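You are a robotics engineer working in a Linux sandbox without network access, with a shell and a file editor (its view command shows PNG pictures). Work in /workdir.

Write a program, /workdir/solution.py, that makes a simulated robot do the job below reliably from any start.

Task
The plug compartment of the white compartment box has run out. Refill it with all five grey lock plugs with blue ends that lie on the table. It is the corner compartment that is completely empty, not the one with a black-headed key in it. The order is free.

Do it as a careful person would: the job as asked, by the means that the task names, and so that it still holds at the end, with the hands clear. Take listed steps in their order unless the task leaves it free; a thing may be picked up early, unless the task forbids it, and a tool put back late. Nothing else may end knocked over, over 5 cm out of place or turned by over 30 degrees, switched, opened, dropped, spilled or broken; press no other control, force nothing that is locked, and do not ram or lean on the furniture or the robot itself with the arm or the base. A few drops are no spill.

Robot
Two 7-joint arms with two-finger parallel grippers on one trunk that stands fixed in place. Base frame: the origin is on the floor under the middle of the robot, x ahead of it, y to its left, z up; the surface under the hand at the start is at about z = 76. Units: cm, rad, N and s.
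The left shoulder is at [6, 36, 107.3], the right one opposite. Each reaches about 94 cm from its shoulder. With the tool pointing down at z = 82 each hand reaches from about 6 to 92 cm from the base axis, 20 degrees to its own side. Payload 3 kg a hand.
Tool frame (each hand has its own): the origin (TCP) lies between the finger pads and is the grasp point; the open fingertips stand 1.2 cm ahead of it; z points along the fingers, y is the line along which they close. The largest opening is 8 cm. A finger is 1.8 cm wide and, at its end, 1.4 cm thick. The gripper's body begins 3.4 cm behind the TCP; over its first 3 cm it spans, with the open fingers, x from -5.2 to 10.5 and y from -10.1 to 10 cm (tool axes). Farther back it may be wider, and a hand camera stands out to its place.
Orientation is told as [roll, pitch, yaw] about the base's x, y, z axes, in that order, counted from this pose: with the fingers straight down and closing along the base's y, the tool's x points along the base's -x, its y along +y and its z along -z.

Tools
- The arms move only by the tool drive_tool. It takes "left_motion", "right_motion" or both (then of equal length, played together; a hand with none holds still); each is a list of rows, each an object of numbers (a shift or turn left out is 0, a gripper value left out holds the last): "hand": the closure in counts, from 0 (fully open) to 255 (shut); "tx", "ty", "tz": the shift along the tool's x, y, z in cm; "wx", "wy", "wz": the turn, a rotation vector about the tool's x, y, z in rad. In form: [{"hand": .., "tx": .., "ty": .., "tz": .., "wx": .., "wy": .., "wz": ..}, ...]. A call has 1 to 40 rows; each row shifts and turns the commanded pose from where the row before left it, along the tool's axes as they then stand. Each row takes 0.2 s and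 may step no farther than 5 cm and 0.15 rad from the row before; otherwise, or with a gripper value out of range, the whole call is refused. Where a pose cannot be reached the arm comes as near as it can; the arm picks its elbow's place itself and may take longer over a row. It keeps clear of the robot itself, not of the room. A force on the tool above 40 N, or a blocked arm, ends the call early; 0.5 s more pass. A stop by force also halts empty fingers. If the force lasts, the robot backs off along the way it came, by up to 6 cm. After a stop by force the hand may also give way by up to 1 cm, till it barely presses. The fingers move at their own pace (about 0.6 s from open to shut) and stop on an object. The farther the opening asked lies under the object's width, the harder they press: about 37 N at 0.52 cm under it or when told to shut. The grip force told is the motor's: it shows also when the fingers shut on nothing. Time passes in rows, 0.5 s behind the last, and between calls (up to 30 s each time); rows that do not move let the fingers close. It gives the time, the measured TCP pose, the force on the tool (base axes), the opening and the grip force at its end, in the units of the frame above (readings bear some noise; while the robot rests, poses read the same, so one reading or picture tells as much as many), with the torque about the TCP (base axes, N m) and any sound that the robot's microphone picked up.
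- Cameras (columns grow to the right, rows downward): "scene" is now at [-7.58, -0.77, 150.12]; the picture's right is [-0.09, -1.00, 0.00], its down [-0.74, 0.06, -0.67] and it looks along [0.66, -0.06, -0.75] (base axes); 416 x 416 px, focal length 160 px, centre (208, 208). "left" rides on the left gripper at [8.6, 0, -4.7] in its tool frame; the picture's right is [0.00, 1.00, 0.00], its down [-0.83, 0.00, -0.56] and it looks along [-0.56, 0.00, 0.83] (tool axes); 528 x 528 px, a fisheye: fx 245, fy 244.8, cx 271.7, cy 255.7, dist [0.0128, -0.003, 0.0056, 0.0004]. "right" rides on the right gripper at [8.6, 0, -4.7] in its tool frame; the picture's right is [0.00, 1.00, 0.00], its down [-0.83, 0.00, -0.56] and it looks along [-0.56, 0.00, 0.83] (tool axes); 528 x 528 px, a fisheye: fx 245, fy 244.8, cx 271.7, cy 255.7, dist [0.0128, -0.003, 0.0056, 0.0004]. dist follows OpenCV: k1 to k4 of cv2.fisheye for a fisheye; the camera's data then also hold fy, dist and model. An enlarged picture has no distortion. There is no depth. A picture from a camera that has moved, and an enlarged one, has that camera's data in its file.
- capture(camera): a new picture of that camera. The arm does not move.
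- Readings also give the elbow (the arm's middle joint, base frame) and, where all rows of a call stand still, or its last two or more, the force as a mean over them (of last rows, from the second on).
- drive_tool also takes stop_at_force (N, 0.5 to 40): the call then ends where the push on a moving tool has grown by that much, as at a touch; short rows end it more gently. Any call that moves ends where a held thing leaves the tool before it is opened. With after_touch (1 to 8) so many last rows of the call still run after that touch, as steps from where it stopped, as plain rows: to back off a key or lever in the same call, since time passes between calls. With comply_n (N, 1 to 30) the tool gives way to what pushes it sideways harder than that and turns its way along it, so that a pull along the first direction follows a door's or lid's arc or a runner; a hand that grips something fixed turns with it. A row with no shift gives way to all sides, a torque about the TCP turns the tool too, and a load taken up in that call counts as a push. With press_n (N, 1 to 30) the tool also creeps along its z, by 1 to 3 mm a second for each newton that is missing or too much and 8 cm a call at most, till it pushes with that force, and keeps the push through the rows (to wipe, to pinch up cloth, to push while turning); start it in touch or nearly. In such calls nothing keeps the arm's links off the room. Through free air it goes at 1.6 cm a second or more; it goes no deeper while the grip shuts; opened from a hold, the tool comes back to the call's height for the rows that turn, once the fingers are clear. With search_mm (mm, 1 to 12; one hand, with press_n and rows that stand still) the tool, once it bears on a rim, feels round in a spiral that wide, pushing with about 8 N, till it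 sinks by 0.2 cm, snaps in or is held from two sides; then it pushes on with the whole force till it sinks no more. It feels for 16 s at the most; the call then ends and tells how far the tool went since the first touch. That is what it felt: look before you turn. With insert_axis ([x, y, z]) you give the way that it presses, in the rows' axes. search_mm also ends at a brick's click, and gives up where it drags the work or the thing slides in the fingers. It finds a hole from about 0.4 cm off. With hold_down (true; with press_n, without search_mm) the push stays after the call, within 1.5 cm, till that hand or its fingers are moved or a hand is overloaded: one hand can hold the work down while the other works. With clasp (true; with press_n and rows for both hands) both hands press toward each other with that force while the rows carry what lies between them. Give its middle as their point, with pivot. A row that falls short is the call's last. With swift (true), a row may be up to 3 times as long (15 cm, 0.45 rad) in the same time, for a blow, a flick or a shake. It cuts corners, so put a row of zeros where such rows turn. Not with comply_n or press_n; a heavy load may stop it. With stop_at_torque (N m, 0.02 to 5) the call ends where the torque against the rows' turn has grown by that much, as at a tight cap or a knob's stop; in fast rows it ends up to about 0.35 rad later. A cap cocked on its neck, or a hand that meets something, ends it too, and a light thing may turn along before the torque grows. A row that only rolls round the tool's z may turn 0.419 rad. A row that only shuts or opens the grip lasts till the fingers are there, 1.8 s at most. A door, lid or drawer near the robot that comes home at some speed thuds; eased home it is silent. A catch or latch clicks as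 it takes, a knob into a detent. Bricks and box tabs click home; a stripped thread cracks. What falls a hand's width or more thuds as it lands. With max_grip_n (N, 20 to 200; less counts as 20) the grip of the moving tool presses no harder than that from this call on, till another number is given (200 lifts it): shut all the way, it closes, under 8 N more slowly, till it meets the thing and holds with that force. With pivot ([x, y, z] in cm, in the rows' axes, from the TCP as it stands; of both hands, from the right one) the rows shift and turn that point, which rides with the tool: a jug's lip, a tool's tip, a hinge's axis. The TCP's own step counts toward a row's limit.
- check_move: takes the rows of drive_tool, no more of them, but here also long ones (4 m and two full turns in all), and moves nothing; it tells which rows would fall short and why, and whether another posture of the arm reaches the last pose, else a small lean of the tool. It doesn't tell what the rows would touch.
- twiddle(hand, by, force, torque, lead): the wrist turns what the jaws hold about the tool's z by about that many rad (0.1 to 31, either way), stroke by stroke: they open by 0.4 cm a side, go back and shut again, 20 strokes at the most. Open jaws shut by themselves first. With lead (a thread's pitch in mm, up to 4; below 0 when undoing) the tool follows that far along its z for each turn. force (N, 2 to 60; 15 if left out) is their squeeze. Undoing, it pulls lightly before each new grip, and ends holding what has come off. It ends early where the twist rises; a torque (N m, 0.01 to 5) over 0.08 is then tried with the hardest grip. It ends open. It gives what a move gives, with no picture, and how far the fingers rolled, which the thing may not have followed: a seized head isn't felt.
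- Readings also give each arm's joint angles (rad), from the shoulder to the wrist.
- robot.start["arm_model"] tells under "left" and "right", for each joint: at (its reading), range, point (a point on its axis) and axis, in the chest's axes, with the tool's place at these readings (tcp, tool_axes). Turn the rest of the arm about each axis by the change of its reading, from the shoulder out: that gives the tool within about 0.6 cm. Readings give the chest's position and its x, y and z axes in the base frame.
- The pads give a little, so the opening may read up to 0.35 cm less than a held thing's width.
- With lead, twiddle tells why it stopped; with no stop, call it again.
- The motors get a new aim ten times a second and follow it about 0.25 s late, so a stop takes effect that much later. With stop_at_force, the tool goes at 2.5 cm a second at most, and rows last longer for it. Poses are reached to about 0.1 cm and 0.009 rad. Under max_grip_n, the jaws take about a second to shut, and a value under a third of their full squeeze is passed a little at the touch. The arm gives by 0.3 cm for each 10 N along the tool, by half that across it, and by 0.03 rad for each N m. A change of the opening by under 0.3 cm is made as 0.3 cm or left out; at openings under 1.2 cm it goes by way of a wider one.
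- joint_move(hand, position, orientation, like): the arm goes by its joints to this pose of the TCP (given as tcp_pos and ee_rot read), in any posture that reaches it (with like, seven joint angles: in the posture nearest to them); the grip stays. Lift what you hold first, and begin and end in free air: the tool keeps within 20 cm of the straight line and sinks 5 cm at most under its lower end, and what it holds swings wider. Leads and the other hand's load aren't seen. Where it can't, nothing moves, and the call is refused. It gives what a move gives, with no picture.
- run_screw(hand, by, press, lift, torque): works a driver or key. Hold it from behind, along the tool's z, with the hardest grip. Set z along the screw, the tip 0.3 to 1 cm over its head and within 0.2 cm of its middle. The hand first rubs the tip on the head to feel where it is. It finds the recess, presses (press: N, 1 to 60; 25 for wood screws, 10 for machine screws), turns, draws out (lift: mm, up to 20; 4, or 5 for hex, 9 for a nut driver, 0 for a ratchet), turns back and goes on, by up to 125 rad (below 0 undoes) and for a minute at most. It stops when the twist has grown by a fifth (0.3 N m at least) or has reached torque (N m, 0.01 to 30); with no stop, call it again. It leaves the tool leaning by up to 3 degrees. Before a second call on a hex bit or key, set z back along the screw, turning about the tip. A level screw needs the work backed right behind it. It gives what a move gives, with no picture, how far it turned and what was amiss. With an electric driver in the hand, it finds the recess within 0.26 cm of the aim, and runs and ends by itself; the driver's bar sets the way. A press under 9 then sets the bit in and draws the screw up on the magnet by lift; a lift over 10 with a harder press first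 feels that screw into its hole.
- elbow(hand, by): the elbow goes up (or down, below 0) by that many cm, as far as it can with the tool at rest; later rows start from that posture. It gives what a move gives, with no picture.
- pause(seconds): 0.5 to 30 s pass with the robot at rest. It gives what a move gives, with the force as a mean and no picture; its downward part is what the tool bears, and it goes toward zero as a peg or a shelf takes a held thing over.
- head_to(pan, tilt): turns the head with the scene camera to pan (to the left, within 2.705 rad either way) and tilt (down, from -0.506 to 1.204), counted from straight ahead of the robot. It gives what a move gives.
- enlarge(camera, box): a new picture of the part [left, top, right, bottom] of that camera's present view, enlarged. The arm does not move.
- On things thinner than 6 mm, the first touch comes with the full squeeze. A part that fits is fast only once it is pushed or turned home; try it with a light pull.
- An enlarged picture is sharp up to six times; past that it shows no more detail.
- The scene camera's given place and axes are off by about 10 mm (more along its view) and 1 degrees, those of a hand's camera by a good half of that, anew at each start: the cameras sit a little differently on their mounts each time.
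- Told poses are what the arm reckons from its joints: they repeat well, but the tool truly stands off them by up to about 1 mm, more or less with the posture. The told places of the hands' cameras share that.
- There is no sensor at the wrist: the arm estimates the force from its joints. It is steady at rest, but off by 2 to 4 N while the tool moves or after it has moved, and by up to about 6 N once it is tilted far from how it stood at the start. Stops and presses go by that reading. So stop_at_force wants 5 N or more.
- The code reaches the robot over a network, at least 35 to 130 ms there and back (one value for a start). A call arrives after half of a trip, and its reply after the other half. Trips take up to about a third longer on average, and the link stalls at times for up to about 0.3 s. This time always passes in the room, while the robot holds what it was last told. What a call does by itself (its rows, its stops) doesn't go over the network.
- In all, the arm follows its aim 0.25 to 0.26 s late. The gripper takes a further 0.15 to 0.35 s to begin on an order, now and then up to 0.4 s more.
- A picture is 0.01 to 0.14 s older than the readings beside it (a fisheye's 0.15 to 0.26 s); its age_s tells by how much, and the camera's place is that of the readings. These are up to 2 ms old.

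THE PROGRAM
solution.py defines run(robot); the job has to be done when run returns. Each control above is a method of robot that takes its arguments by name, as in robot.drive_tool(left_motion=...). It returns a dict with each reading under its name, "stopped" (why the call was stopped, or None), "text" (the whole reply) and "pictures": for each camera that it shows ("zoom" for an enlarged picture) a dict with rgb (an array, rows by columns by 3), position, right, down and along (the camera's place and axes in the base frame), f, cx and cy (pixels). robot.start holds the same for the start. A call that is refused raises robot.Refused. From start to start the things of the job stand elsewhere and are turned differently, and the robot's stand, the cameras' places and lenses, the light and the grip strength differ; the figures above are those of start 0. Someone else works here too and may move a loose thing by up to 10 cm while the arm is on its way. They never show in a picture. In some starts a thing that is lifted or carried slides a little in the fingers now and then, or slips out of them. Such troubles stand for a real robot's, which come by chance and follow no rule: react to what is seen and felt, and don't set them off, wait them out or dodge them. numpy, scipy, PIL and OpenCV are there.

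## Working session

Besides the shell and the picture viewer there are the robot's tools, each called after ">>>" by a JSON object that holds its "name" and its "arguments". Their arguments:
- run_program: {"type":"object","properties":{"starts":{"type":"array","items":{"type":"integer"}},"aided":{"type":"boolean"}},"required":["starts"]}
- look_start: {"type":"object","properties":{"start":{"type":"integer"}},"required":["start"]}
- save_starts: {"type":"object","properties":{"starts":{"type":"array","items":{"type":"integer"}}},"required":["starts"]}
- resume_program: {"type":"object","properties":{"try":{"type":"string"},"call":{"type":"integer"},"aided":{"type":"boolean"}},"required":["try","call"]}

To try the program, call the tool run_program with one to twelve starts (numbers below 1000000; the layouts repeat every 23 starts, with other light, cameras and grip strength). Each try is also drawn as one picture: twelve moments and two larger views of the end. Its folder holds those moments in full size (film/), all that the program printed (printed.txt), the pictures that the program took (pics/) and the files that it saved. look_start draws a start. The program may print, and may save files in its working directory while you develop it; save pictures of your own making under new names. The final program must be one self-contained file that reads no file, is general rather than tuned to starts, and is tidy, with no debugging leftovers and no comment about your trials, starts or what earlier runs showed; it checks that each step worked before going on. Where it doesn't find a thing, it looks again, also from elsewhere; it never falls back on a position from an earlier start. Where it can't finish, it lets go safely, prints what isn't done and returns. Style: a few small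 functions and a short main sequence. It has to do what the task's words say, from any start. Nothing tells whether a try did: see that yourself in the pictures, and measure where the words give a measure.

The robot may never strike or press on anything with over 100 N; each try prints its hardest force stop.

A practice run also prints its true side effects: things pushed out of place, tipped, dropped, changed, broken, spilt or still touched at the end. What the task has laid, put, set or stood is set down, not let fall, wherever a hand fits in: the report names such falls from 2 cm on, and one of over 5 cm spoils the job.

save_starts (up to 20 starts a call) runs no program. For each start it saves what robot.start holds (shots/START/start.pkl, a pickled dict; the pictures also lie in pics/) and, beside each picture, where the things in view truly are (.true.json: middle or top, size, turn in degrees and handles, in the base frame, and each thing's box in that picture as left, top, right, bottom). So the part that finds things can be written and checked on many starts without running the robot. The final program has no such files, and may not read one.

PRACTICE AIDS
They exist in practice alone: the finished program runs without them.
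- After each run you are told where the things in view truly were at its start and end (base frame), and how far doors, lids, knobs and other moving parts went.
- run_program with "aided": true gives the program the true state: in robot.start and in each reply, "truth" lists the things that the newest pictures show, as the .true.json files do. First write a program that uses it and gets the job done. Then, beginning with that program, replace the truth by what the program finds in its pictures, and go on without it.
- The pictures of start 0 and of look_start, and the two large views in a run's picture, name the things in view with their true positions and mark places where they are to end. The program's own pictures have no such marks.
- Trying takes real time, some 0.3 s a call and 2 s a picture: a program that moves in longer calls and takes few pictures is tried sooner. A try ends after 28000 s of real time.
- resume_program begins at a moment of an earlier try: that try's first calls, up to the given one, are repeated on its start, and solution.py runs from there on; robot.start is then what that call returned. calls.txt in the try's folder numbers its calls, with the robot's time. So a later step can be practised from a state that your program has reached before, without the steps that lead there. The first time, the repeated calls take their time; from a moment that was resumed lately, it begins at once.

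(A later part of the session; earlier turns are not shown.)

```bash
cd /workdir && sed -n 1,430p solution.py
```

```text
"""Refill the empty corner compartment of the box with the five blue-ended lock plugs.

The left hand does the work and sees with its own camera. Lengths are in cm and angles in rad.
A pose is [x, y, z, yaw, lean about x, lean about y] of the TCP in the base frame, counted from
the fingers pointing straight down.
"""
import contextlib
import itertools
from collections import namedtuple

import cv2
import numpy as np
from scipy import ndimage
from scipy.optimize import least_squares, minimize
from scipy.spatial.transform import Rotation

PLUGS = 5
PLUG_LENGTH, PLUG_WIDTH = 3.3, 1.15
AXIS_HEIGHT = 0.67              # of a lying plug, over what it lies on
HEAD_OFFSET = 1.45              # from a plug's middle to the middle of its blue end

CELL = np.array([8.97, 9.55])   # pitch of the box's 3 x 2 compartments, along and across
WALL, RIM, FLOOR = 0.35, 4.8, 0.3
CORNERS = np.array([[-1, -0.5], [-1, 0.5], [1, -0.5], [1, 0.5]])    # in pitches from its middle

TABLE_GUESS = 76.0
WORK_MIDDLE, WORK_HALF = np.array([68.0, 16.0]), 48.0   # the square in front of the left arm
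SEARCH_RANGE = 100.0                                    # from the shoulder
SURVEY_HEIGHT, LOOK_HEIGHT = 24.0, 16.0                 # of the TCP over the table

SHOULDER = np.array([6.0, 36.0, 107.3])
WRIST_BEHIND, WRIST_ASIDE = 20.7, 8.8   # the wrist joint, from the TCP
MAX_STRETCH = 71.4                      # shoulder to wrist
YAW_RANGE = (-4.0, 0.9)
UPRIGHT = [0.0, 0.5, 0.0, 1.6, 0.0, 1.0, -0.8]      # joint angles with the elbow over the arm
PARKED = np.array([38.0, -55.0, 108.0, 0.0, 0.0, 0.0])
FULL_OPENING, FINGERTIP = 8.0, 1.2
TOUCH_FORCE = 6.0
RELEASE_GAP = 0.7
MAX_DROP = 1.8
MAX_PILE = 1.7                          # what may lie under a plug that is let go
MAX_ROUNDS, MAX_IDLE_ROUNDS = 10, 4
DOWN = np.diag([-1.0, 1.0, -1.0])
UP = np.array([0.0, 0.0, 1.0, 0.0, 0.0, 0.0])

# Stations of a survey: distance from the shoulder, bearing and yaw in degrees.
SURVEY = [(50, 15, 0), (50, -20, 0), (62, -45, 0), (78, -30, 0), (80, -10, 0), (80, 10, 0), (78, -8, -90),
          (78, 8, -180), (78, -12, -180), (80, -32, -180), (66, -42, -180), (58, -10, -180), (52, -38, -90)]
WIDER_SURVEY = [(38, -60, -90), (36, -20, -90), (38, 20, -45), (45, 45, 30), (66, 30, 30), (80, 22, -30),
                (66, 8, -90), (82, 0, -135), (82, -20, -135), (82, -42, -90), (74, -55, -135), (56, -58, -180),
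                (66, -28, -135), (45, -35, -180), (45, 5, -180), (66, 22, -135)]

# Ways to take a plug: the hand's turn from it in degrees, the opening, the width held, a penalty.
GRIPS = [(0, 2.7, PLUG_WIDTH, 0.0), (0, 2.0, PLUG_WIDTH, 0.3),
         (15, 2.7, PLUG_WIDTH, 0.25), (-15, 2.7, PLUG_WIDTH, 0.25),
         (30, 3.2, PLUG_WIDTH, 0.6), (-30, 3.2, PLUG_WIDTH, 0.6),
         (90, 4.7, PLUG_LENGTH, 0.6), (90, 4.0, PLUG_LENGTH, 0.9),
         (80, 4.7, PLUG_LENGTH, 0.9), (100, 4.7, PLUG_LENGTH, 0.9)]

Plug = namedtuple("Plug", "centre heading")
Grasp = namedtuple("Grasp", "pose opening width load")  # load: the plug's axis in the tool frame


class Trouble(Exception):
    """A step did not work out."""


# ------------------------------------------------------------------ pictures

def heading_vector(angle):
    return np.stack([np.cos(angle), np.sin(angle)], axis=-1)


def place(points, centre, angle):
    """Points of a plane frame at (centre, angle), in the base frame."""
    c, s = np.cos(angle), np.sin(angle)
    return np.asarray(points) @ np.array([[c, s], [-s, c]]) + centre


def lattice(*axes):
    """All combinations of the given values, one a row."""
    return np.stack(np.meshgrid(*axes, indexing="ij"), axis=-1).reshape(-1, len(axes))


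class Grid:
    """A square raster over the table."""

    def __init__(self, centre, half, step):
        ticks = np.arange(-half, half + step / 2, step)
        self.origin, self.step = np.asarray(centre[:2]) - half, step
        self.xy = lattice(ticks, ticks).reshape(len(ticks), len(ticks), 2) + centre[:2]

    def at(self, z):
        return np.dstack([self.xy, np.full(self.xy.shape[:2], z)])

    def read(self, image, xy, order=1):
        index = (np.reshape(xy, (-1, 2)) - self.origin) / self.step
        return ndimage.map_coordinates(image, index.T, order=order).reshape(np.shape(xy)[:-1])

    def blur(self, image, width):
        return cv2.GaussianBlur(np.float32(image), (0, 0), width / self.step)


class View:
    """A picture of the hand's fisheye camera, as log brightness and log ratio of blue to red."""

    def __init__(self, picture, opening):
        self.picture, self.opening = picture, opening
        self.told_axes = np.column_stack([picture[key] for key in ("right", "down", "along")])
        self.logs = np.log(cv2.GaussianBlur(np.float32(picture["rgb"]), (0, 0), 0.7) + 8)
        self.correct(np.zeros(6), np.zeros(3))

    def correct(self, mount, wood):
        """Apply the camera's mounting error, and count colours from that of the table."""
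        self.eye = self.picture["position"] + self.told_axes @ mount[:3]
        self.axes = self.told_axes @ Rotation.from_rotvec(mount[3:6]).as_matrix()
        red, green, blue = np.moveaxis(self.logs - np.float32(wood), 2, 0)
        self.layers = {"light": (red + green + blue) / 3, "cold": blue - red}

    def sample(self, layer, points):
        """A layer at an array of points; NaN where the picture ends or the gripper hides them."""
        x, y, z = np.moveaxis((points - self.eye) @ self.axes, -1, 0)
        radius = np.hypot(x, y) + 1e-9
        angle = np.arctan2(radius, z)
        lens = self.picture
        scale = angle * np.polyval(np.r_[lens["dist"][::-1], 1], angle ** 2) / radius
        u, v = lens["cx"] + lens["f"] * scale * x, lens["cy"] + lens["fy"] * scale * y
        values = cv2.remap(self.layers[layer], np.float32(u), np.float32(v), cv2.INTER_LINEAR,
                           borderValue=np.nan)
        by_finger = (abs(x) > (self.opening / 2 - 1.1) / 10.5 * z) & (abs(x) < (self.opening / 2 + 3.6) / 7 * z)
        values[(angle > 1.02) | (y > 0.62 * z) | (by_finger & (y > 0.26 * z))] = np.nan
        return values

    def detail(self, grid, z, fine, coarse):
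        """Band-passed brightness on the level z."""
        light = self.sample("light", grid.at(z))
        seen = np.isfinite(light)
        low = [grid.blur(np.nan_to_num(light), width) / (grid.blur(seen, width) + 1e-6)
               for width in (fine, coarse)]
        return np.where(seen, low[0] - low[1], np.nan)


def consensus(images, share=0.5, least=1):
    """The quantile of several images over those that show a pixel; 0 where too few do."""
    ordered = np.sort(images, axis=0)
    count = np.isfinite(ordered).sum(axis=0)
    rank = np.maximum(count - 1, 0) * share
    low, high = (np.take_along_axis(ordered, f(rank).astype(int)[None], 0)[0] for f in (np.floor, np.ceil))
    return np.where(count >= least, low + (high - low) * (rank % 1), 0).astype(np.float32)


def coldness(views, grid, z, share, least=1):
    """How much bluer than the table the views show the level z."""
    return consensus([view.sample("cold", grid.at(z)) for view in views], share, least)


def roughness(views, grid, z):
    """How much sharp detail all the views show on the level z."""
    return consensus([grid.blur(abs(view.detail(grid, z, 0.05, 0.3)), 0.15) for view in views], 0)


def clutter(views, grid, z):
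    """Where on the level z no view sees the table's colour, from 0 to 1."""
    return np.clip((grid.blur(coldness(views, grid, z, 0), 0.1) - 0.07) / 0.1, 0, 1)


def carve(views, grid, table):
    """How high things stand at the most: a column ends where the views look through it at the table."""
    heights = np.zeros(grid.xy.shape[:2], np.float32)
    solid = np.ones(heights.shape, bool)
    for height in np.arange(0.5, 13, 0.7):
        hides_table = grid.blur(coldness(views, grid, table + height, 0.2, 3), 0.25) > 0.15
        solid = hides_table & ndimage.binary_dilation(solid, iterations=2)
        heights[solid] = height + 0.35
    return heights


# ------------------------------------------------------------------ camera mount

def match_table(views, table):
    """Pairs of rays, in two views' own axes, that show the same patch of the table."""
    grid, half, slack = Grid(WORK_MIDDLE, WORK_HALF, 0.15), 16, 14
    points, reach, patterns, pairs = grid.at(table), half + slack, [], []
    for view in views:
        detail = view.detail(grid, table, 0.15, 0.75)
        near = np.linalg.norm(grid.xy - view.eye[:2], axis=2) < 1.2 * (view.eye[2] - table)
        usable = ndimage.minimum_filter(np.isfinite(detail) & near, 2 * reach + 1, mode="constant")
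        patterns.append((np.float32(np.tanh(12 * np.nan_to_num(detail))), usable))
    for i, j in itertools.combinations(range(len(views)), 2):
        for a, b in np.argwhere((patterns[i][1] & patterns[j][1])[::16, ::16]) * 16:
            patch = patterns[i][0][a - half:a + half + 1, b - half:b + half + 1]
            window = patterns[j][0][a - reach:a + reach + 1, b - reach:b + reach + 1]
            fit = cv2.matchTemplate(window, patch, cv2.TM_CCOEFF_NORMED)
            r, c = np.unravel_index(fit.argmax(), fit.shape)
            if fit[r, c] > 0.55 and 0 < min(r, c) and max(r, c) < 2 * slack:
                sides = np.array([[fit[r - 1, c], fit[r, c - 1]], [fit[r + 1, c], fit[r, c + 1]]])
                shift = np.array([r, c]) - slack + (sides[0] - sides[1]) / (2 * sides.sum(0) - 4 * fit[r, c] - 1e-9)
                other = points[a, b] + np.r_[shift * grid.step, 0]
                pairs.append((i, j, (points[a, b] - views[i].eye) @ views[i].axes,
                              (other - views[j].eye) @ views[j].axes))
    return pairs


def fit_mount(views, pairs, table):
    """The camera's shift and turn on its mount that make the paired rays meet on the table,
    and the points where they then do."""
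    first, second, first_rays, second_rays = map(np.array, zip(*pairs))
    eyes, axes = np.array([v.picture["position"] for v in views]), np.array([v.told_axes for v in views])

    def hits(mount, index, rays):
        eye = eyes[index] + axes[index] @ mount[:3]
        ray = np.einsum("nij,nj->ni", axes[index], Rotation.from_rotvec(mount[3:]).apply(rays))
        return (eye + ray * ((table - eye[:, 2]) / ray[:, 2])[:, None])[:, :2]

    def gaps(mount):
        return (hits(mount, first, first_rays) - hits(mount, second, second_rays)).ravel()

    mount = np.zeros(6)
    for scale in (0.4, 0.15, 0.06):
        mount = least_squares(gaps, mount, loss="cauchy", f_scale=scale, x_scale=[1] * 3 + [0.03] * 3).x
    met = np.linalg.norm(gaps(mount).reshape(-1, 2), axis=1) < 0.15
    return mount, hits(mount, first, first_rays)[met]


# ------------------------------------------------------------------ plugs

def blue_spots(view, table):
    """Where on the table's level a view shows blue spots no larger than a few plug ends."""
    grid = Grid(view.eye, 1.6 * (view.eye[2] - table), 0.12)
    cold = np.nan_to_num(view.sample("cold", grid.at(table + AXIS_HEIGHT)))
    labels, count = ndimage.label(cold > 0.6)
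    ids = np.arange(1, count + 1)
    area = ndimage.sum(cold > 0.6, labels, ids) * grid.step ** 2
    ids = ids[(area > 0.1) & (area < 6) & (ndimage.maximum(cold, labels, ids) > 0.68)]
    middles = np.reshape(ndimage.center_of_mass(cold - 0.55, labels, ids), (-1, 2))
    return np.column_stack([grid.origin + middles * grid.step, np.full(len(ids), table + AXIS_HEIGHT)])


def find_heads(views, table):
    """The plugs' blue ends: points on or a little over the table where blue rays meet."""
    spots = [(i, view.eye, spot) for i, view in enumerate(views) for spot in blue_spots(view, table)]
    if not spots:
        return []
    source, eyes, rays = map(np.array, zip(*spots))
    rays = (rays - eyes) / (rays - eyes)[:, 2:]
    levels = table + np.arange(0.2, 7.0, 0.1)
    tracks = eyes + (levels[:, None, None] - eyes[:, 2:]) * rays
    apart = np.linalg.norm(tracks[:, :, None] - tracks[:, None], axis=3)
    votes = np.clip(1 - (apart / 0.7) ** 2, 0, 1) * (source[:, None] != source)
    heads = []
    while votes.max() > 0.4:
        level, ray = np.unravel_index(votes.sum(axis=2).argmax(), votes.shape[:2])
        members = np.r_[ray, np.flatnonzero(votes[level, ray])]
        head = tracks[level, members].mean(axis=0)
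        shown = [view.sample("cold", head[None, None])[0, 0] for view in views
                 if np.linalg.norm(view.eye[:2] - head[:2]) < view.eye[2] - head[2]]
        is_new = all(np.linalg.norm(head[:2] - other[:2]) > 1.1 for other in heads)
        if is_new and len(set(source[members])) >= 0.3 * np.isfinite(shown).sum():
            heads.append(head)
        votes[:, members] = votes[:, :, members] = 0
    return heads


def plug_scorer(views, near):
    """A function of (x, y, heading) that tells how well a blue end and a grey body show there."""
    grid, z = Grid(near, 4.5, 0.05), near[2]
    blue = grid.blur(np.clip((coldness(views, grid, z + 0.35, 0.75) - 0.55) / 0.4, 0, 1), 0.12)
    body = grid.blur(np.clip(coldness(views, grid, z, 0) / 0.35, -0.3, 1)
                     + np.clip(roughness(views, grid, z) / 0.1, 0, 1), 0.1)
    along = np.linspace(-1.1, 1.1, 12)
    parts = [lattice([HEAD_OFFSET], np.linspace(-0.55, 0.55, 7)), lattice(along, [-0.4, -0.15, 0.15, 0.4]),
             lattice(along, [-0.95, 0.95])]

    def scores(pose):
        end, inside, beside = (place(part, pose[:2], pose[2]) for part in parts)
        return grid.read(blue, end).mean(), grid.read(body, inside).mean() - grid.read(body, beside).mean()

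    return scores


def fit_plug(views, head, table):
    """The plug that ends in this blue head, or None if no grey body adjoins it."""
    z = table + AXIS_HEIGHT if head[2] < table + 1.6 else head[2] - 0.3
    scores = plug_scorer(views, np.r_[head[:2], z])
    start = max((np.r_[head[:2] - HEAD_OFFSET * heading_vector(angle), angle]
                 for angle in np.radians(np.arange(0, 360, 6))), key=lambda pose: sum(scores(pose)))
    pose = minimize(lambda pose: -sum(scores(pose)), start, method="Nelder-Mead",
                    options={"initial_simplex": np.vstack([start, start + 0.15 * np.eye(3)])}).x
    return Plug(np.r_[pose[:2], z], pose[2]) if min(scores(pose)) > 0.15 else None


def plug_is_there(view, plug):
    """Whether a single view still shows the plug where it was found."""
    return sum(plug_scorer([view], plug.centre)(np.r_[plug.centre[:2], plug.heading])) > 0.65


# ------------------------------------------------------------------ the box

class Box:
    """The compartment box: its middle, the heading of its long side and the table's height."""

    def __init__(self, centre, angle, table):
        self.centre, self.angle, self.table = centre, angle, table

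    def local(self, xy):
        return place(xy - self.centre, 0, -self.angle)

    def middle(self, cell):
        return place(cell * CELL, self.centre, self.angle)

    def within(self, xy, cell, margin=0.0):
        return np.all(abs(self.local(xy) - cell * CELL) < CELL / 2 - margin, axis=-1)

    def covers(self, xy, margin):
        return np.all(abs(self.local(xy)) < CELL * [1.5, 1] + margin, axis=-1)

    def on_wall(self, xy, margin):
        off_line = abs((self.local(xy) + CELL * [0, 0.5] + CELL * 10) % CELL - CELL / 2)
        return self.covers(xy, WALL / 2 + margin) & (off_line.min(axis=-1) < WALL / 2 + margin)


LONG_WALLS = CELL * lattice(np.linspace(-1.5, 1.5, 91), [-1, 0, 1])
CROSS_WALLS = CELL * lattice([-1.5, -0.5, 0.5, 1.5], np.linspace(-1, 1, 61))
RIM_LINES = np.vstack([LONG_WALLS, CROSS_WALLS])


def rim_ridges(views, grid, table):
    """Thin bright lines that the views agree on, at the height of the box's rim."""
    return consensus([np.clip(view.detail(grid, table + RIM, 0.12, 0.5) / 0.15, -1, 1) for view in views], 0.3)


def find_box(views, table, centre, half):
    """The box within a square round centre, by its rim's pattern; None if that isn't there."""
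    grid = Grid(centre, half, 0.15)
    ridges = rim_ridges(views, grid, table)
    coarse, guesses = grid.blur(np.maximum(ridges, 0), 0.2)[::2, ::2], []
    for angle in np.radians(np.arange(0, 180, 2)):
        pattern = np.zeros((121, 121), np.float32)
        pattern[tuple(np.round(place(RIM_LINES, 0, angle) / (2 * grid.step) + 60).astype(int).T)] = 1
        fit = cv2.filter2D(coarse, -1, pattern - cv2.blur(pattern, (7, 7)), borderType=cv2.BORDER_CONSTANT)
        guesses.append((fit.max() / pattern.sum(), *grid.xy[::2, ::2].reshape(-1, 2)[fit.argmax()], angle))
    start = np.array(max(guesses)[1:])
    best = minimize(lambda pose: -grid.read(ridges, place(RIM_LINES, pose[:2], pose[2])).mean(), start,
                    method="Nelder-Mead",
                    options={"initial_simplex": np.vstack([start, start + np.diag([0.2, 0.2, 0.015])])})
    return Box(best.x[:2], best.x[2], table) if -best.fun > 0.2 else None


def fullness(views, box, cell):
    """How much detail shows on the part of a compartment's floor that the views look onto."""
    grid, floor, details = Grid(box.middle(cell), 6.5, 0.1), box.table + FLOOR, []
    for view in views:
        through = grid.xy + (view.eye[:2] - grid.xy) * (RIM - FLOOR) / (view.eye[2] - floor)
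        clear = box.within(grid.xy, cell, 0.8) & box.within(through, cell, 0.8)
        details.append(np.where(clear, abs(view.detail(grid, floor, 0.08, 0.4)), np.nan))
    shown = np.isfinite(details).any(axis=0)
    return consensus(details)[shown].mean() if shown.sum() * grid.step ** 2 > 25 else np.nan


def box_is_there(view, box):
    """Whether a single view still shows the long walls and the cross walls where they were found."""
    grid = Grid(box.centre, 20, 0.15)
    ridges, scores = rim_ridges([view], grid, box.table), []
    for walls, sideways in ((LONG_WALLS, [0, 1]), (CROSS_WALLS, [1, 0])):
        shifted = walls + np.outer(np.linspace(-0.4, 0.4, 9), sideways)[:, None]
        shown = grid.read(ridges, place(shifted, box.centre, box.angle))
        scores.append(max(shown.sum(axis=1) / (np.count_nonzero(shown, axis=1) + 10)))
    return min(scores) > 0.19


# ------------------------------------------------------------------ the arm

def frames(poses):
    """The tool's axes, as columns, at one pose or at several."""
    turns = np.asarray(poses)[..., [4, 5, 3]]
    return (Rotation.from_rotvec(turns * [1, 1, 0]) * Rotation.from_rotvec(turns * [0, 0, 1])).as_matrix() @ DOWN


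def carried(points, poses):
    """Points of the tool frame, in the base frame at each of the poses."""
    return poses[..., None, :3] + points @ frames(poses).swapaxes(-1, -2)


def make_poses(xy, z, yaw, pitch, roll):
    """Poses that pitch about the fingers' closing line and roll across it."""
    lean = pitch[:, None] * heading_vector(yaw + np.pi / 2) + roll[:, None] * heading_vector(yaw)
    return np.column_stack([xy, np.full(len(yaw), z), yaw, lean])


def reachable(poses):
    axis = frames(poses)[..., 2]
    arm = poses[..., :3] - WRIST_BEHIND * axis - SHOULDER
    along, aside = np.sum(arm * axis, axis=-1), np.linalg.norm(np.cross(arm, axis), axis=-1)
    in_range = (poses[..., 3] > YAW_RANGE[0]) & (poses[..., 3] < YAW_RANGE[1])
    return in_range & (np.hypot(along, aside - WRIST_ASIDE) < MAX_STRETCH)


def viewpoint(distance, bearing, z, yaw):
    """The pose at this distance and bearing from the shoulder, leaning out where it is far."""
    distance = min(distance, 82)
    lean = np.radians(2 * max(distance - 74, 0))
    return np.r_[SHOULDER[:2] + distance * heading_vector(bearing), z, yaw,
                 lean * heading_vector(bearing - np.pi / 2)]


class Arm:
    """One arm with its gripper and its camera."""

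    def __init__(self, robot, side):
        self.robot, self.side, self.reply = robot, side, robot.start
        self.mount, self.wood = np.zeros(6), np.zeros(3)

    @property
    def opening(self):
        return self.reply[self.side + "_gripper_width"]

    @property
    def holding(self):
        return self.opening > 0.6 and self.reply[self.side + "_finger_force"] > 10

    @property
    def pose(self):
        turn = Rotation.from_euler("xyz", self.reply[self.side + "_ee_rot"])
        x, y, z = turn.apply([0, 0, 1])
        lean = np.array([-y, x, 0]) / np.sinc(np.arccos(min(z, 1)) / np.pi)
        yaw = (Rotation.from_rotvec(-lean) * turn).as_rotvec()[2]
        least = np.mean(YAW_RANGE) - np.pi
        return np.r_[self.reply[self.side + "_tcp_pos"], (yaw - least) % (2 * np.pi) + least, lean[:2]]

    def drive(self, rows, **options):
```

```bash
cd /workdir && sed -n 430,850p solution.py
```

```text
    def drive(self, rows, **options):
        for first in range(0, len(rows), 40):
            try:
                self.reply = self.robot.drive_tool(**{self.side + "_motion": rows[first:first + 40]}, **options)
            except self.robot.Refused as refusal:
                raise Trouble(f"a move was refused: {refusal}") from None
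            if self.reply["stopped"]:
                break

    def follow(self, poses, step, **options):
        path = [self.pose]
        for goal in poses:
            gap = goal - path[-1]
            count = max(np.linalg.norm(gap[:3]) / step, (abs(gap[3]) + np.linalg.norm(gap[4:])) / 0.12)
            path.extend(np.linspace(path[-1], goal, int(count) + 2)[1:])
        axes = frames(path)
        shifts = np.einsum("nij,ni->nj", axes[:-1], np.diff(path, axis=0)[:, :3])
        turns = Rotation.from_matrix(axes[:-1].swapaxes(1, 2) @ axes[1:]).as_rotvec()
        rows = [dict(zip(("tx", "ty", "tz", "wx", "wy", "wz"), row)) for row in np.hstack([shifts, turns]).tolist()]
        self.drive(rows + [{}, {}], **options)

    def move(self, *poses, step=3.5):
        """Go through the poses in free air."""
        self.follow(poses, step)
        error = self.pose - poses[-1]
        if self.reply["stopped"] or np.linalg.norm(error[:3]) > 1 or np.linalg.norm(error[3:]) > 0.1:
            raise Trouble(f"the hand did not arrive: {self.reply['stopped'] or 'out of reach'}")

    def rise(self, z):
        if self.pose[2] < z - 0.5:
            self.follow([self.pose + (z - self.pose[2]) * UP], 1.5)

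    def lower(self, pose):
        """Go down gently to the pose or to a touch; gives the height that is left."""
        for _ in range(3):
            before = self.pose[2]
            self.follow([pose], 0.14, stop_at_force=TOUCH_FORCE)
            if not self.reply["stopped"] or self.pose[2] - pose[2] < 0.4 or before - self.pose[2] < 0.3:
                break
        return self.pose[2] - pose[2]

    def grip(self, opening):
        self.drive([{"hand": round(255 * (1 - min(opening / FULL_OPENING, 1)))}, {}, {}])

    def look(self):
        view = View(self.robot.capture(camera=self.side)["pictures"][self.side], self.opening)
        view.correct(self.mount, self.wood)
        return view

    def untwist(self):
        """Where the upper arm has rolled far round, bring the elbow upright, with the hand well up."""
        if abs(self.reply[self.side + "_joint angles"][2]) > 1.5:
            pose = self.pose
            self.rise(pose[2] + 8)
            with contextlib.suppress(self.robot.Refused):
                self.reply = self.robot.joint_move(hand=self.side, position=self.reply[self.side + "_tcp_pos"],
                                                   orientation=self.reply[self.side + "_ee_rot"], like=UPRIGHT)
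            self.follow([pose], 3.5)

    def look_from(self, poses):
        views = []
        self.rise(poses[0][2])
        for pose in poses:
            self.follow([pose], 3.5)
            self.untwist()
            views.append(self.look())
        return views

    def sweep(self, stations, table):
        return self.look_from([viewpoint(distance, np.radians(bearing), table + SURVEY_HEIGHT, np.radians(yaw))
                               for distance, bearing, yaw in stations])

    def look_at(self, xy, z):
        """Views of a spot from three sides."""
        x, y = xy[:2] - SHOULDER[:2]
        yaws = np.linspace(0, -np.pi, 3)[::1 if self.pose[3] > -np.pi / 2 else -1]
        return self.look_from([viewpoint(np.hypot(x, y), np.arctan2(y, x), z, yaw) for yaw in yaws])


# ------------------------------------------------------------------ planning

HAND_BODY = np.vstack([lattice([-2, 0, 2], np.linspace(-10.2, 10.2, 25), [-3.4]),
                       lattice([-5.2, -4.3, -3.4], [-1.55, -0.5, 0.5, 1.55], [-4.6, -8.2]),
                       lattice([7.3, 8.3, 9.3], [-1.25, 0, 1.25], [-4.9]), lattice([11], [-1.25, 0, 1.25], [-6.4])])


def hand_points(opening):
    """Points on the underside of the fingers, the gripper's body and the camera, in the tool frame."""
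    sections = [(0.9, 1.4, FINGERTIP), (0.9, 1.4, -0.6), (1.0, 2.0, -1.45), (1.05, 2.6, -2.3)]
    finger = np.vstack([lattice([-half, 0, half], opening / 2 + np.array([0, 0.5, 1]) * thick, [z])
                        for half, thick, z in sections])
    return np.vstack([finger, finger * [1, -1, 1], HAND_BODY])


def fingertip_sweep(width, opening):
    """Points that the fingertips pass between the open and the holding position."""
    tip = lattice(np.linspace(-0.9, 0.9, 5), np.linspace(width / 2 + 0.3, opening / 2 + 1.4, 5), [FINGERTIP])
    return np.vstack([tip, tip * [1, -1, 1]])


def least_height(points, poses, heights):
    """The lowest TCP height at each pose at which the tool's points clear the given heights."""
    batches = (carried(points, batch) for batch in np.array_split(poses, len(poses) // 1000 + 1))
    return poses[:, 2] + np.concatenate([(heights(batch[..., :2]) - batch[..., 2]).max(axis=1) for batch in batches])


def crowding(points, poses, grid, occupied):
    """How much the tool's points come down on things, at each pose."""
    values = grid.read(grid.blur(occupied, 0.25), carried(points, poses)[..., :2])
    return values.max(axis=1) + values.mean(axis=1)


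def likeness(poses, failed):
    """How many of the poses that have failed each pose resembles."""
    return sum(np.linalg.norm((poses - other) * [1, 1, 0, 4, 0, 0], axis=1) < 1.2 for other in failed)


def plan_grasp(bench, plug, views):
    """The grasp within reach that keeps the hand clearest of the things round the plug."""
    grid, ground = Grid(plug.centre, 6, 0.1), plug.centre[2] - AXIS_HEIGHT
    along, across = np.moveaxis(place(grid.xy - plug.centre[:2], 0, -plug.heading), 2, 0)
    others = clutter(views, grid, ground + 0.45) * (np.hypot(np.maximum(abs(along) - 1.2, 0), across) > 0.9)
    options = []
    for turn, opening, width, penalty in GRIPS:
        half_turns, pitch, roll, shift = lattice(np.arange(-3, 4), np.radians(np.arange(-45, 46, 3)),
                                                 np.radians([-8, 0, 8]), np.linspace(-0.7, 0.7, 5)).T
        yaw = plug.heading + np.radians(turn) + np.pi * half_turns
        aside = shift * (0.5 if width == PLUG_LENGTH else 1)
        poses = make_poses(plug.centre[:2] + aside[:, None] * heading_vector(yaw), 0, yaw, pitch, roll)
        points = hand_points(opening)
        deepest = least_height(points, poses, lambda xy: ground + 0.15)
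        raised = np.maximum(least_height(points, poses, bench.heights) - deepest, 0)
        poses[:, 2] = deepest + np.minimum(raised, 0.3)
        pads_too_high = carried(points[points[:, 2] == FINGERTIP], poses)[..., 2].min(axis=1) > ground + 0.5
        cost = (penalty + abs(pitch) + 4 * abs(roll) + 0.4 * abs(shift) + 0.02 * abs(yaw + 2.5) + 0.5 * raised
                + 6 * np.maximum(raised - 0.3, 0) + 2.5 * crowding(fingertip_sweep(width, opening), poses, grid, others)
                + likeness(poses, bench.failed))
        cost[~reachable(poses) | pads_too_high | (raised > 1.5)] = np.inf
        options.append((cost.min(), poses[cost.argmin()], opening, width))
    cost, pose, opening, width = min(options, key=lambda option: option[0])
    if cost == np.inf:
        raise Trouble("the hand cannot get at this plug")
    axis = np.r_[heading_vector(pose[3] + (np.pi / 2 if width == PLUG_LENGTH else 0)), 0]
    load = (plug.centre - pose[:3] + np.outer(np.linspace(-0.5, 0.5, 7), PLUG_LENGTH * axis)) @ frames(pose)
    return Grasp(pose, opening, width, load - [0, load[:, 1].mean(), 0])


def plan_release(bench, grasp, margin):
    """The pose that lays the plug lowest on a free part of the compartment, margin away from its walls."""
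    box, middle, floor = bench.box, bench.box.middle(bench.cell), bench.table + FLOOR
    offsets = np.linspace(-2.5, 2.5, 11)
    options = lattice(offsets, offsets, box.angle % (np.pi / 2) + np.radians(np.arange(-315, 46, 15)),
                      np.radians(np.arange(-32, 33, 4)), np.radians([-6, 0, 6]))
    poses = make_poses(place(options[:, :2], middle, box.angle), floor + 4, *options[:, 2:].T)
    poses = poses[reachable(poses) & box.within(carried(grasp.load, poses)[..., :2], bench.cell, margin).all(axis=1)]
    opening = grasp.width + RELEASE_GAP
    poses[:, 2] = np.maximum(least_height(hand_points(opening), poses, lambda xy: np.maximum(bench.heights(xy), floor)),
                             least_height(grasp.load, poses, lambda xy: floor + AXIS_HEIGHT - 0.1))
    drop = carried(grasp.load, poses)[..., 2].mean(axis=1) - floor - AXIS_HEIGHT
    usable = reachable(poses) & (drop < MAX_DROP)
    if not usable.any():
        raise Trouble("the plug cannot be set down in this grip")
    poses, grid = poses[usable], Grid(middle, 8, 0.1)
    occupied = clutter(bench.cell_views, grid, floor + AXIS_HEIGHT) * box.within(grid.xy, bench.cell, 0.8)
    outline = np.vstack([grasp.load + [x, y, 0] for x, y in lattice([-0.3, 0.3], [-0.4, 0.4])])
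    on_pile = sum(np.linalg.norm(box.local(poses[:, :2]) - pile, axis=1) < 1.6 for pile in bench.piles)
    cost = (1.5 * drop[usable] + 1.4 * crowding(outline, poses, grid, occupied) + 1.5 * on_pile
            + 0.6 * crowding(fingertip_sweep(grasp.width, opening), poses, grid, occupied)
            + 0.5 * np.linalg.norm(poses[:, 4:], axis=1) + 0.03 * abs(poses[:, 3] - grasp.pose[3])
            - 0.3 * np.linalg.norm(poses[:, :2] - middle, axis=1))
    return poses[cost.argmin()]


def plan_route(bench, grasp, start, goal):
    """A level arc from over start to over goal that passes over bare table where it can."""
    bends = (start[:2] + goal[:2]) / 2 + lattice(np.linspace(-30, 30, 13), np.linspace(-30, 30, 13))
    share = np.linspace(0, 1, 21)[:, None]
    routes = np.tile(start + share * (goal - start), (len(bends), 1, 1))
    routes[..., :2] = (1 - share) ** 2 * start[:2] + 2 * share * (1 - share) * bends[:, None] + share ** 2 * goal[:2]
    routes[..., 2] = bench.table + RIM + 2
    lengths = np.linalg.norm(np.diff(routes[..., :2], axis=1), axis=2)
    too_far = ~reachable(routes.reshape(-1, 6)).reshape(len(bends), -1)
    route = routes[np.sum(lengths * (1 + 6 * bench.is_busy(routes[:, 1:, :2]) + 50 * too_far[:, 1:]), axis=1).argmin()]
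    points = np.vstack([hand_points(grasp.width), grasp.load + [0, 0, AXIS_HEIGHT]])
    route[:, 2] = 1 + least_height(points, route, lambda xy: np.maximum(bench.heights(xy), bench.table + RIM)).max()
    return route


# ------------------------------------------------------------------ the job

class Bench:
    """What is known of the table, the box and the things round them."""

    def __init__(self, arm):
        self.arm, self.grid = arm, Grid(WORK_MIDDLE, WORK_HALF, 0.3)
        self.table = self.bare = None                   # the table's height and a bare spot on it
        self.box = self.cell = self.cell_views = None   # the box, its plug compartment and views into that
        self.things = self.tall = self.busy = None      # height maps of the other things
        self.loose = None                               # the blue ends outside the compartment
        self.failed, self.piles = [], []                # grasps that did not work, high spots in the box
        self.laid = 0

    def calibrate(self, views):
        """Find the table's colour, feel its height at a bare spot and fit the camera's mounting."""
        arm, pairs = self.arm, match_table(views, TABLE_GUESS)
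        if len(pairs) < 30:
            raise Trouble("the table's surface is not made out")
        arm.wood = np.median([view.logs[60:300, 120:420] for view in views], axis=(0, 1, 2))
        mount, flat = fit_mount(views, pairs, TABLE_GUESS)
        for view in views:
            view.correct(mount, arm.wood)
        room = ndimage.distance_transform_edt(carve(views, self.grid, TABLE_GUESS) == 0) * self.grid.step
        off_centre = np.linalg.norm(flat - np.median(flat, axis=0), axis=1)
        near = np.linalg.norm(flat - SHOULDER[:2], axis=1) < 70
        self.bare = flat[np.argmax(near * np.minimum(self.grid.read(room, flat), 11) - 0.05 * off_centre)]
        touch = np.r_[self.bare, TABLE_GUESS + FINGERTIP, 0, 0, 0]
        arm.move(touch + LOOK_HEIGHT * UP, touch + 3 * UP)
        left = arm.lower(touch - 2 * UP)
        self.table = arm.pose[2] - FINGERTIP
        arm.rise(self.table + LOOK_HEIGHT)
        if not 0.4 < left < 3.6:
            raise Trouble("the table is not felt")
        arm.mount = fit_mount(views, pairs, self.table)[0]
        for view in views:
            view.correct(arm.mount, arm.wood)

    def survey(self, wide):
        """Look over the table for the box, the other things and the loose plugs, the farthest first."""
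        self.loose = None
        views = self.arm.sweep(SURVEY + WIDER_SURVEY * wide, self.table or TABLE_GUESS)
        if self.box is None:
            self.calibrate(views)
        self.locate_box(views, WORK_MIDDLE, WORK_HALF)
        self.map_things(carve(views, self.grid, self.table) * ~self.box.covers(self.grid.xy, 3))
        self.look_at_box()
        heads = [head for head in find_heads(views, self.table)
                 if np.linalg.norm(head - SHOULDER) < SEARCH_RANGE and not self.box.within(head[:2], self.cell)]
        self.loose = sorted(heads, key=lambda head: -np.linalg.norm(head - SHOULDER))

    def map_things(self, things):
        self.things = things
        self.tall = ndimage.maximum_filter(np.where(things > 2.6, things, 0), 7)
        self.busy = ndimage.maximum_filter(things, 17)

    def locate_box(self, views, centre, half):
        """Find the box; the first time, also which of its corner compartments is the empty one."""
        box = find_box(views, self.table, centre, half)
        if box is None:
            raise Trouble("the box is not found")
        if self.box is None:
            contents = np.nan_to_num([fullness(views, box, cell) for cell in CORNERS], nan=np.inf)
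            if contents.min() > 0.04:
                raise Trouble("no corner compartment is seen to be empty")
            self.cell = CORNERS[contents.argmin()]
        elif np.cos(box.angle - self.box.angle) < 0:
            box.angle += np.pi
        self.box = box

    def look_at_box(self):
        """Look into the compartment, following the box if it has been moved."""
        for _ in range(3):
            middle = self.box.middle(self.cell)
            self.cell_views = self.arm.look_at(middle, self.table + LOOK_HEIGHT + 3)
            self.locate_box(self.cell_views, self.box.centre, 30)
            if np.linalg.norm(self.box.middle(self.cell) - middle) < 2:
                return
        raise Trouble("the box does not stay in its place")

    def heights(self, xy):
        """The height that the hand has to stay above."""
        return self.table + np.where(self.box.on_wall(xy, 0.35), RIM + 0.2, self.grid.read(self.tall, xy, 0))

    def is_busy(self, xy):
        """Where a plug that slipped would fall among other things."""
        return (self.grid.read(self.busy, xy, 0) > 0) | (self.box.covers(xy, 1) & ~self.box.within(xy, self.cell))


def inspect(bench, spot):
    """The plug outside the compartment that lies nearest to the spot, and close views of it."""
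    for _ in range(3):
        views = bench.arm.look_at(spot, bench.table + LOOK_HEIGHT)
        heads = [head for head in find_heads(views, bench.table)
                 if np.linalg.norm(head[:2] - spot[:2]) < 14 and not bench.box.within(head[:2], bench.cell)]
        plugs = [plug for plug in (fit_plug(views, head, bench.table) for head in heads) if plug]
        if not plugs:
            break
        plug = min(plugs, key=lambda plug: np.linalg.norm(plug.centre - spot))
        if np.linalg.norm(plug.centre - spot) < 4:
            return plug, views
        spot = plug.centre
    raise Trouble("no plug is seen where one was")


def pick(bench, plug, grasp):
    """Take the plug, after a last look that it still lies as it did."""
    arm, axis = bench.arm, frames(grasp.pose)[:, 2]
    hover = grasp.pose + np.r_[7 * axis / axis[2], 0, 0, 0]
    arm.grip(grasp.opening)
    arm.move(hover + (arm.pose[2] - hover[2]) * UP, hover)
    if not plug_is_there(arm.look(), plug):
        raise Trouble("the plug has moved")
    arm.move(grasp.pose + 5 * UP)
    if arm.lower(grasp.pose) < 0.4:
        arm.grip(0)
        if arm.holding and abs(arm.opening - grasp.width) < 0.45:
            return
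        arm.grip(grasp.opening)
    bench.failed.append(grasp.pose)
    raise Trouble("the plug was not gripped")


def carry(bench, grasp, goal):
    """Bring the plug to over the goal."""
    arm = bench.arm
    route = plan_route(bench, grasp, arm.pose, goal)
    arm.rise(route[0, 2])
    if arm.holding:
        arm.move(*route[1:], step=2.5)
    if not arm.holding:
        raise Trouble("the plug has slipped out")


def set_down(bench, pose):
    """Lower the plug and let go of it; False if the way down is blocked."""
    arm, above = bench.arm, bench.arm.pose
    left = arm.lower(pose)
    if not arm.holding:
        raise Trouble("the plug has slipped out")
    if left > AXIS_HEIGHT:
        bench.piles.append(bench.box.local(pose[:2]))
    if left <= MAX_PILE:
        arm.grip(arm.opening + RELEASE_GAP)
    arm.rise(above[2])
    return left <= MAX_PILE


def lay_in_compartment(bench, grasp):
    """Carry the plug to the compartment and set it down; where that fails, look at the box anew."""
    for setbacks in range(4):
        pose = plan_release(bench, grasp, 0.6 + 0.4 * setbacks)
        carry(bench, grasp, pose)
        if (setbacks > 0 or box_is_there(bench.arm.look(), bench.box)) and set_down(bench, pose):
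            return
        bench.look_at_box()
    raise Trouble("the way into the compartment is blocked")


def lay_aside(bench, grasp):
    """Set the plug down on the bare table, where it can be taken anew."""
    arm = bench.arm
    try:
        carry(bench, grasp, np.r_[bench.bare, 0, grasp.pose[3], 0, 0])
    finally:
        if arm.holding:
            arm.lower(arm.pose + (bench.table + FINGERTIP + 0.15 - arm.pose[2]) * UP)
            arm.grip(arm.opening + RELEASE_GAP)


def transfer(bench, spot):
    """Bring one plug into the compartment; whatever happens, end with the hand empty and raised."""
    arm = bench.arm
    try:
        plug, views = inspect(bench, spot)
        bench.map_things(bench.things * (np.linalg.norm(bench.grid.xy - plug.centre[:2], axis=2) > 2.5))
        grasp = plan_grasp(bench, plug, views)
        pick(bench, plug, grasp)
        try:
            lay_in_compartment(bench, grasp)
        finally:
            if arm.holding:
                lay_aside(bench, grasp)
    finally:
        arm.rise(bench.table + LOOK_HEIGHT)
        arm.grip(FULL_OPENING)
    released_at = arm.pose[:2]
    bench.look_at_box()
    if not bench.box.within(released_at, bench.cell):
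        raise Trouble("the compartment is not where the plug was let go")
    bench.laid += 1


def attempt(step, *arguments):
    """Run a step, and tell if it does not work out; the next round looks anew."""
    try:
        step(*arguments)
    except Trouble as trouble:
        print(f"The step '{step.__name__}' failed: {trouble}.")


def report(bench):
    if bench.loose == [] and bench.laid >= PLUGS:
        print(f"Done: all {PLUGS} plugs are in the compartment.")
    elif bench.loose == []:
        print(f"Not confirmed: {bench.laid} of {PLUGS} plugs were set down, and no other is seen outside.")
    elif bench.loose:
        print(f"Not done: {bench.laid} of {PLUGS} plugs were set down; the last survey still showed plugs near",
              [np.round(head[:2]).tolist() for head in bench.loose])
    else:
        print(f"Not confirmed: {bench.laid} of {PLUGS} plugs were set down, and the last survey failed.")


def run(robot):
    attempt(Arm(robot, "right").move, PARKED)
    bench, wide, idle = Bench(Arm(robot, "left")), False, 0
    for _ in range(MAX_ROUNDS):
        laid_before = bench.laid
        attempt(bench.survey, wide)
        if bench.loose == [] and (wide or bench.laid >= PLUGS):
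            break
        for spot in bench.loose or []:
            attempt(transfer, bench, spot)
        wide = wide or not bench.loose
        idle = 0 if bench.laid > laid_before else idle + 1
        if idle == MAX_IDLE_ROUNDS:
            break
    report(bench)
```

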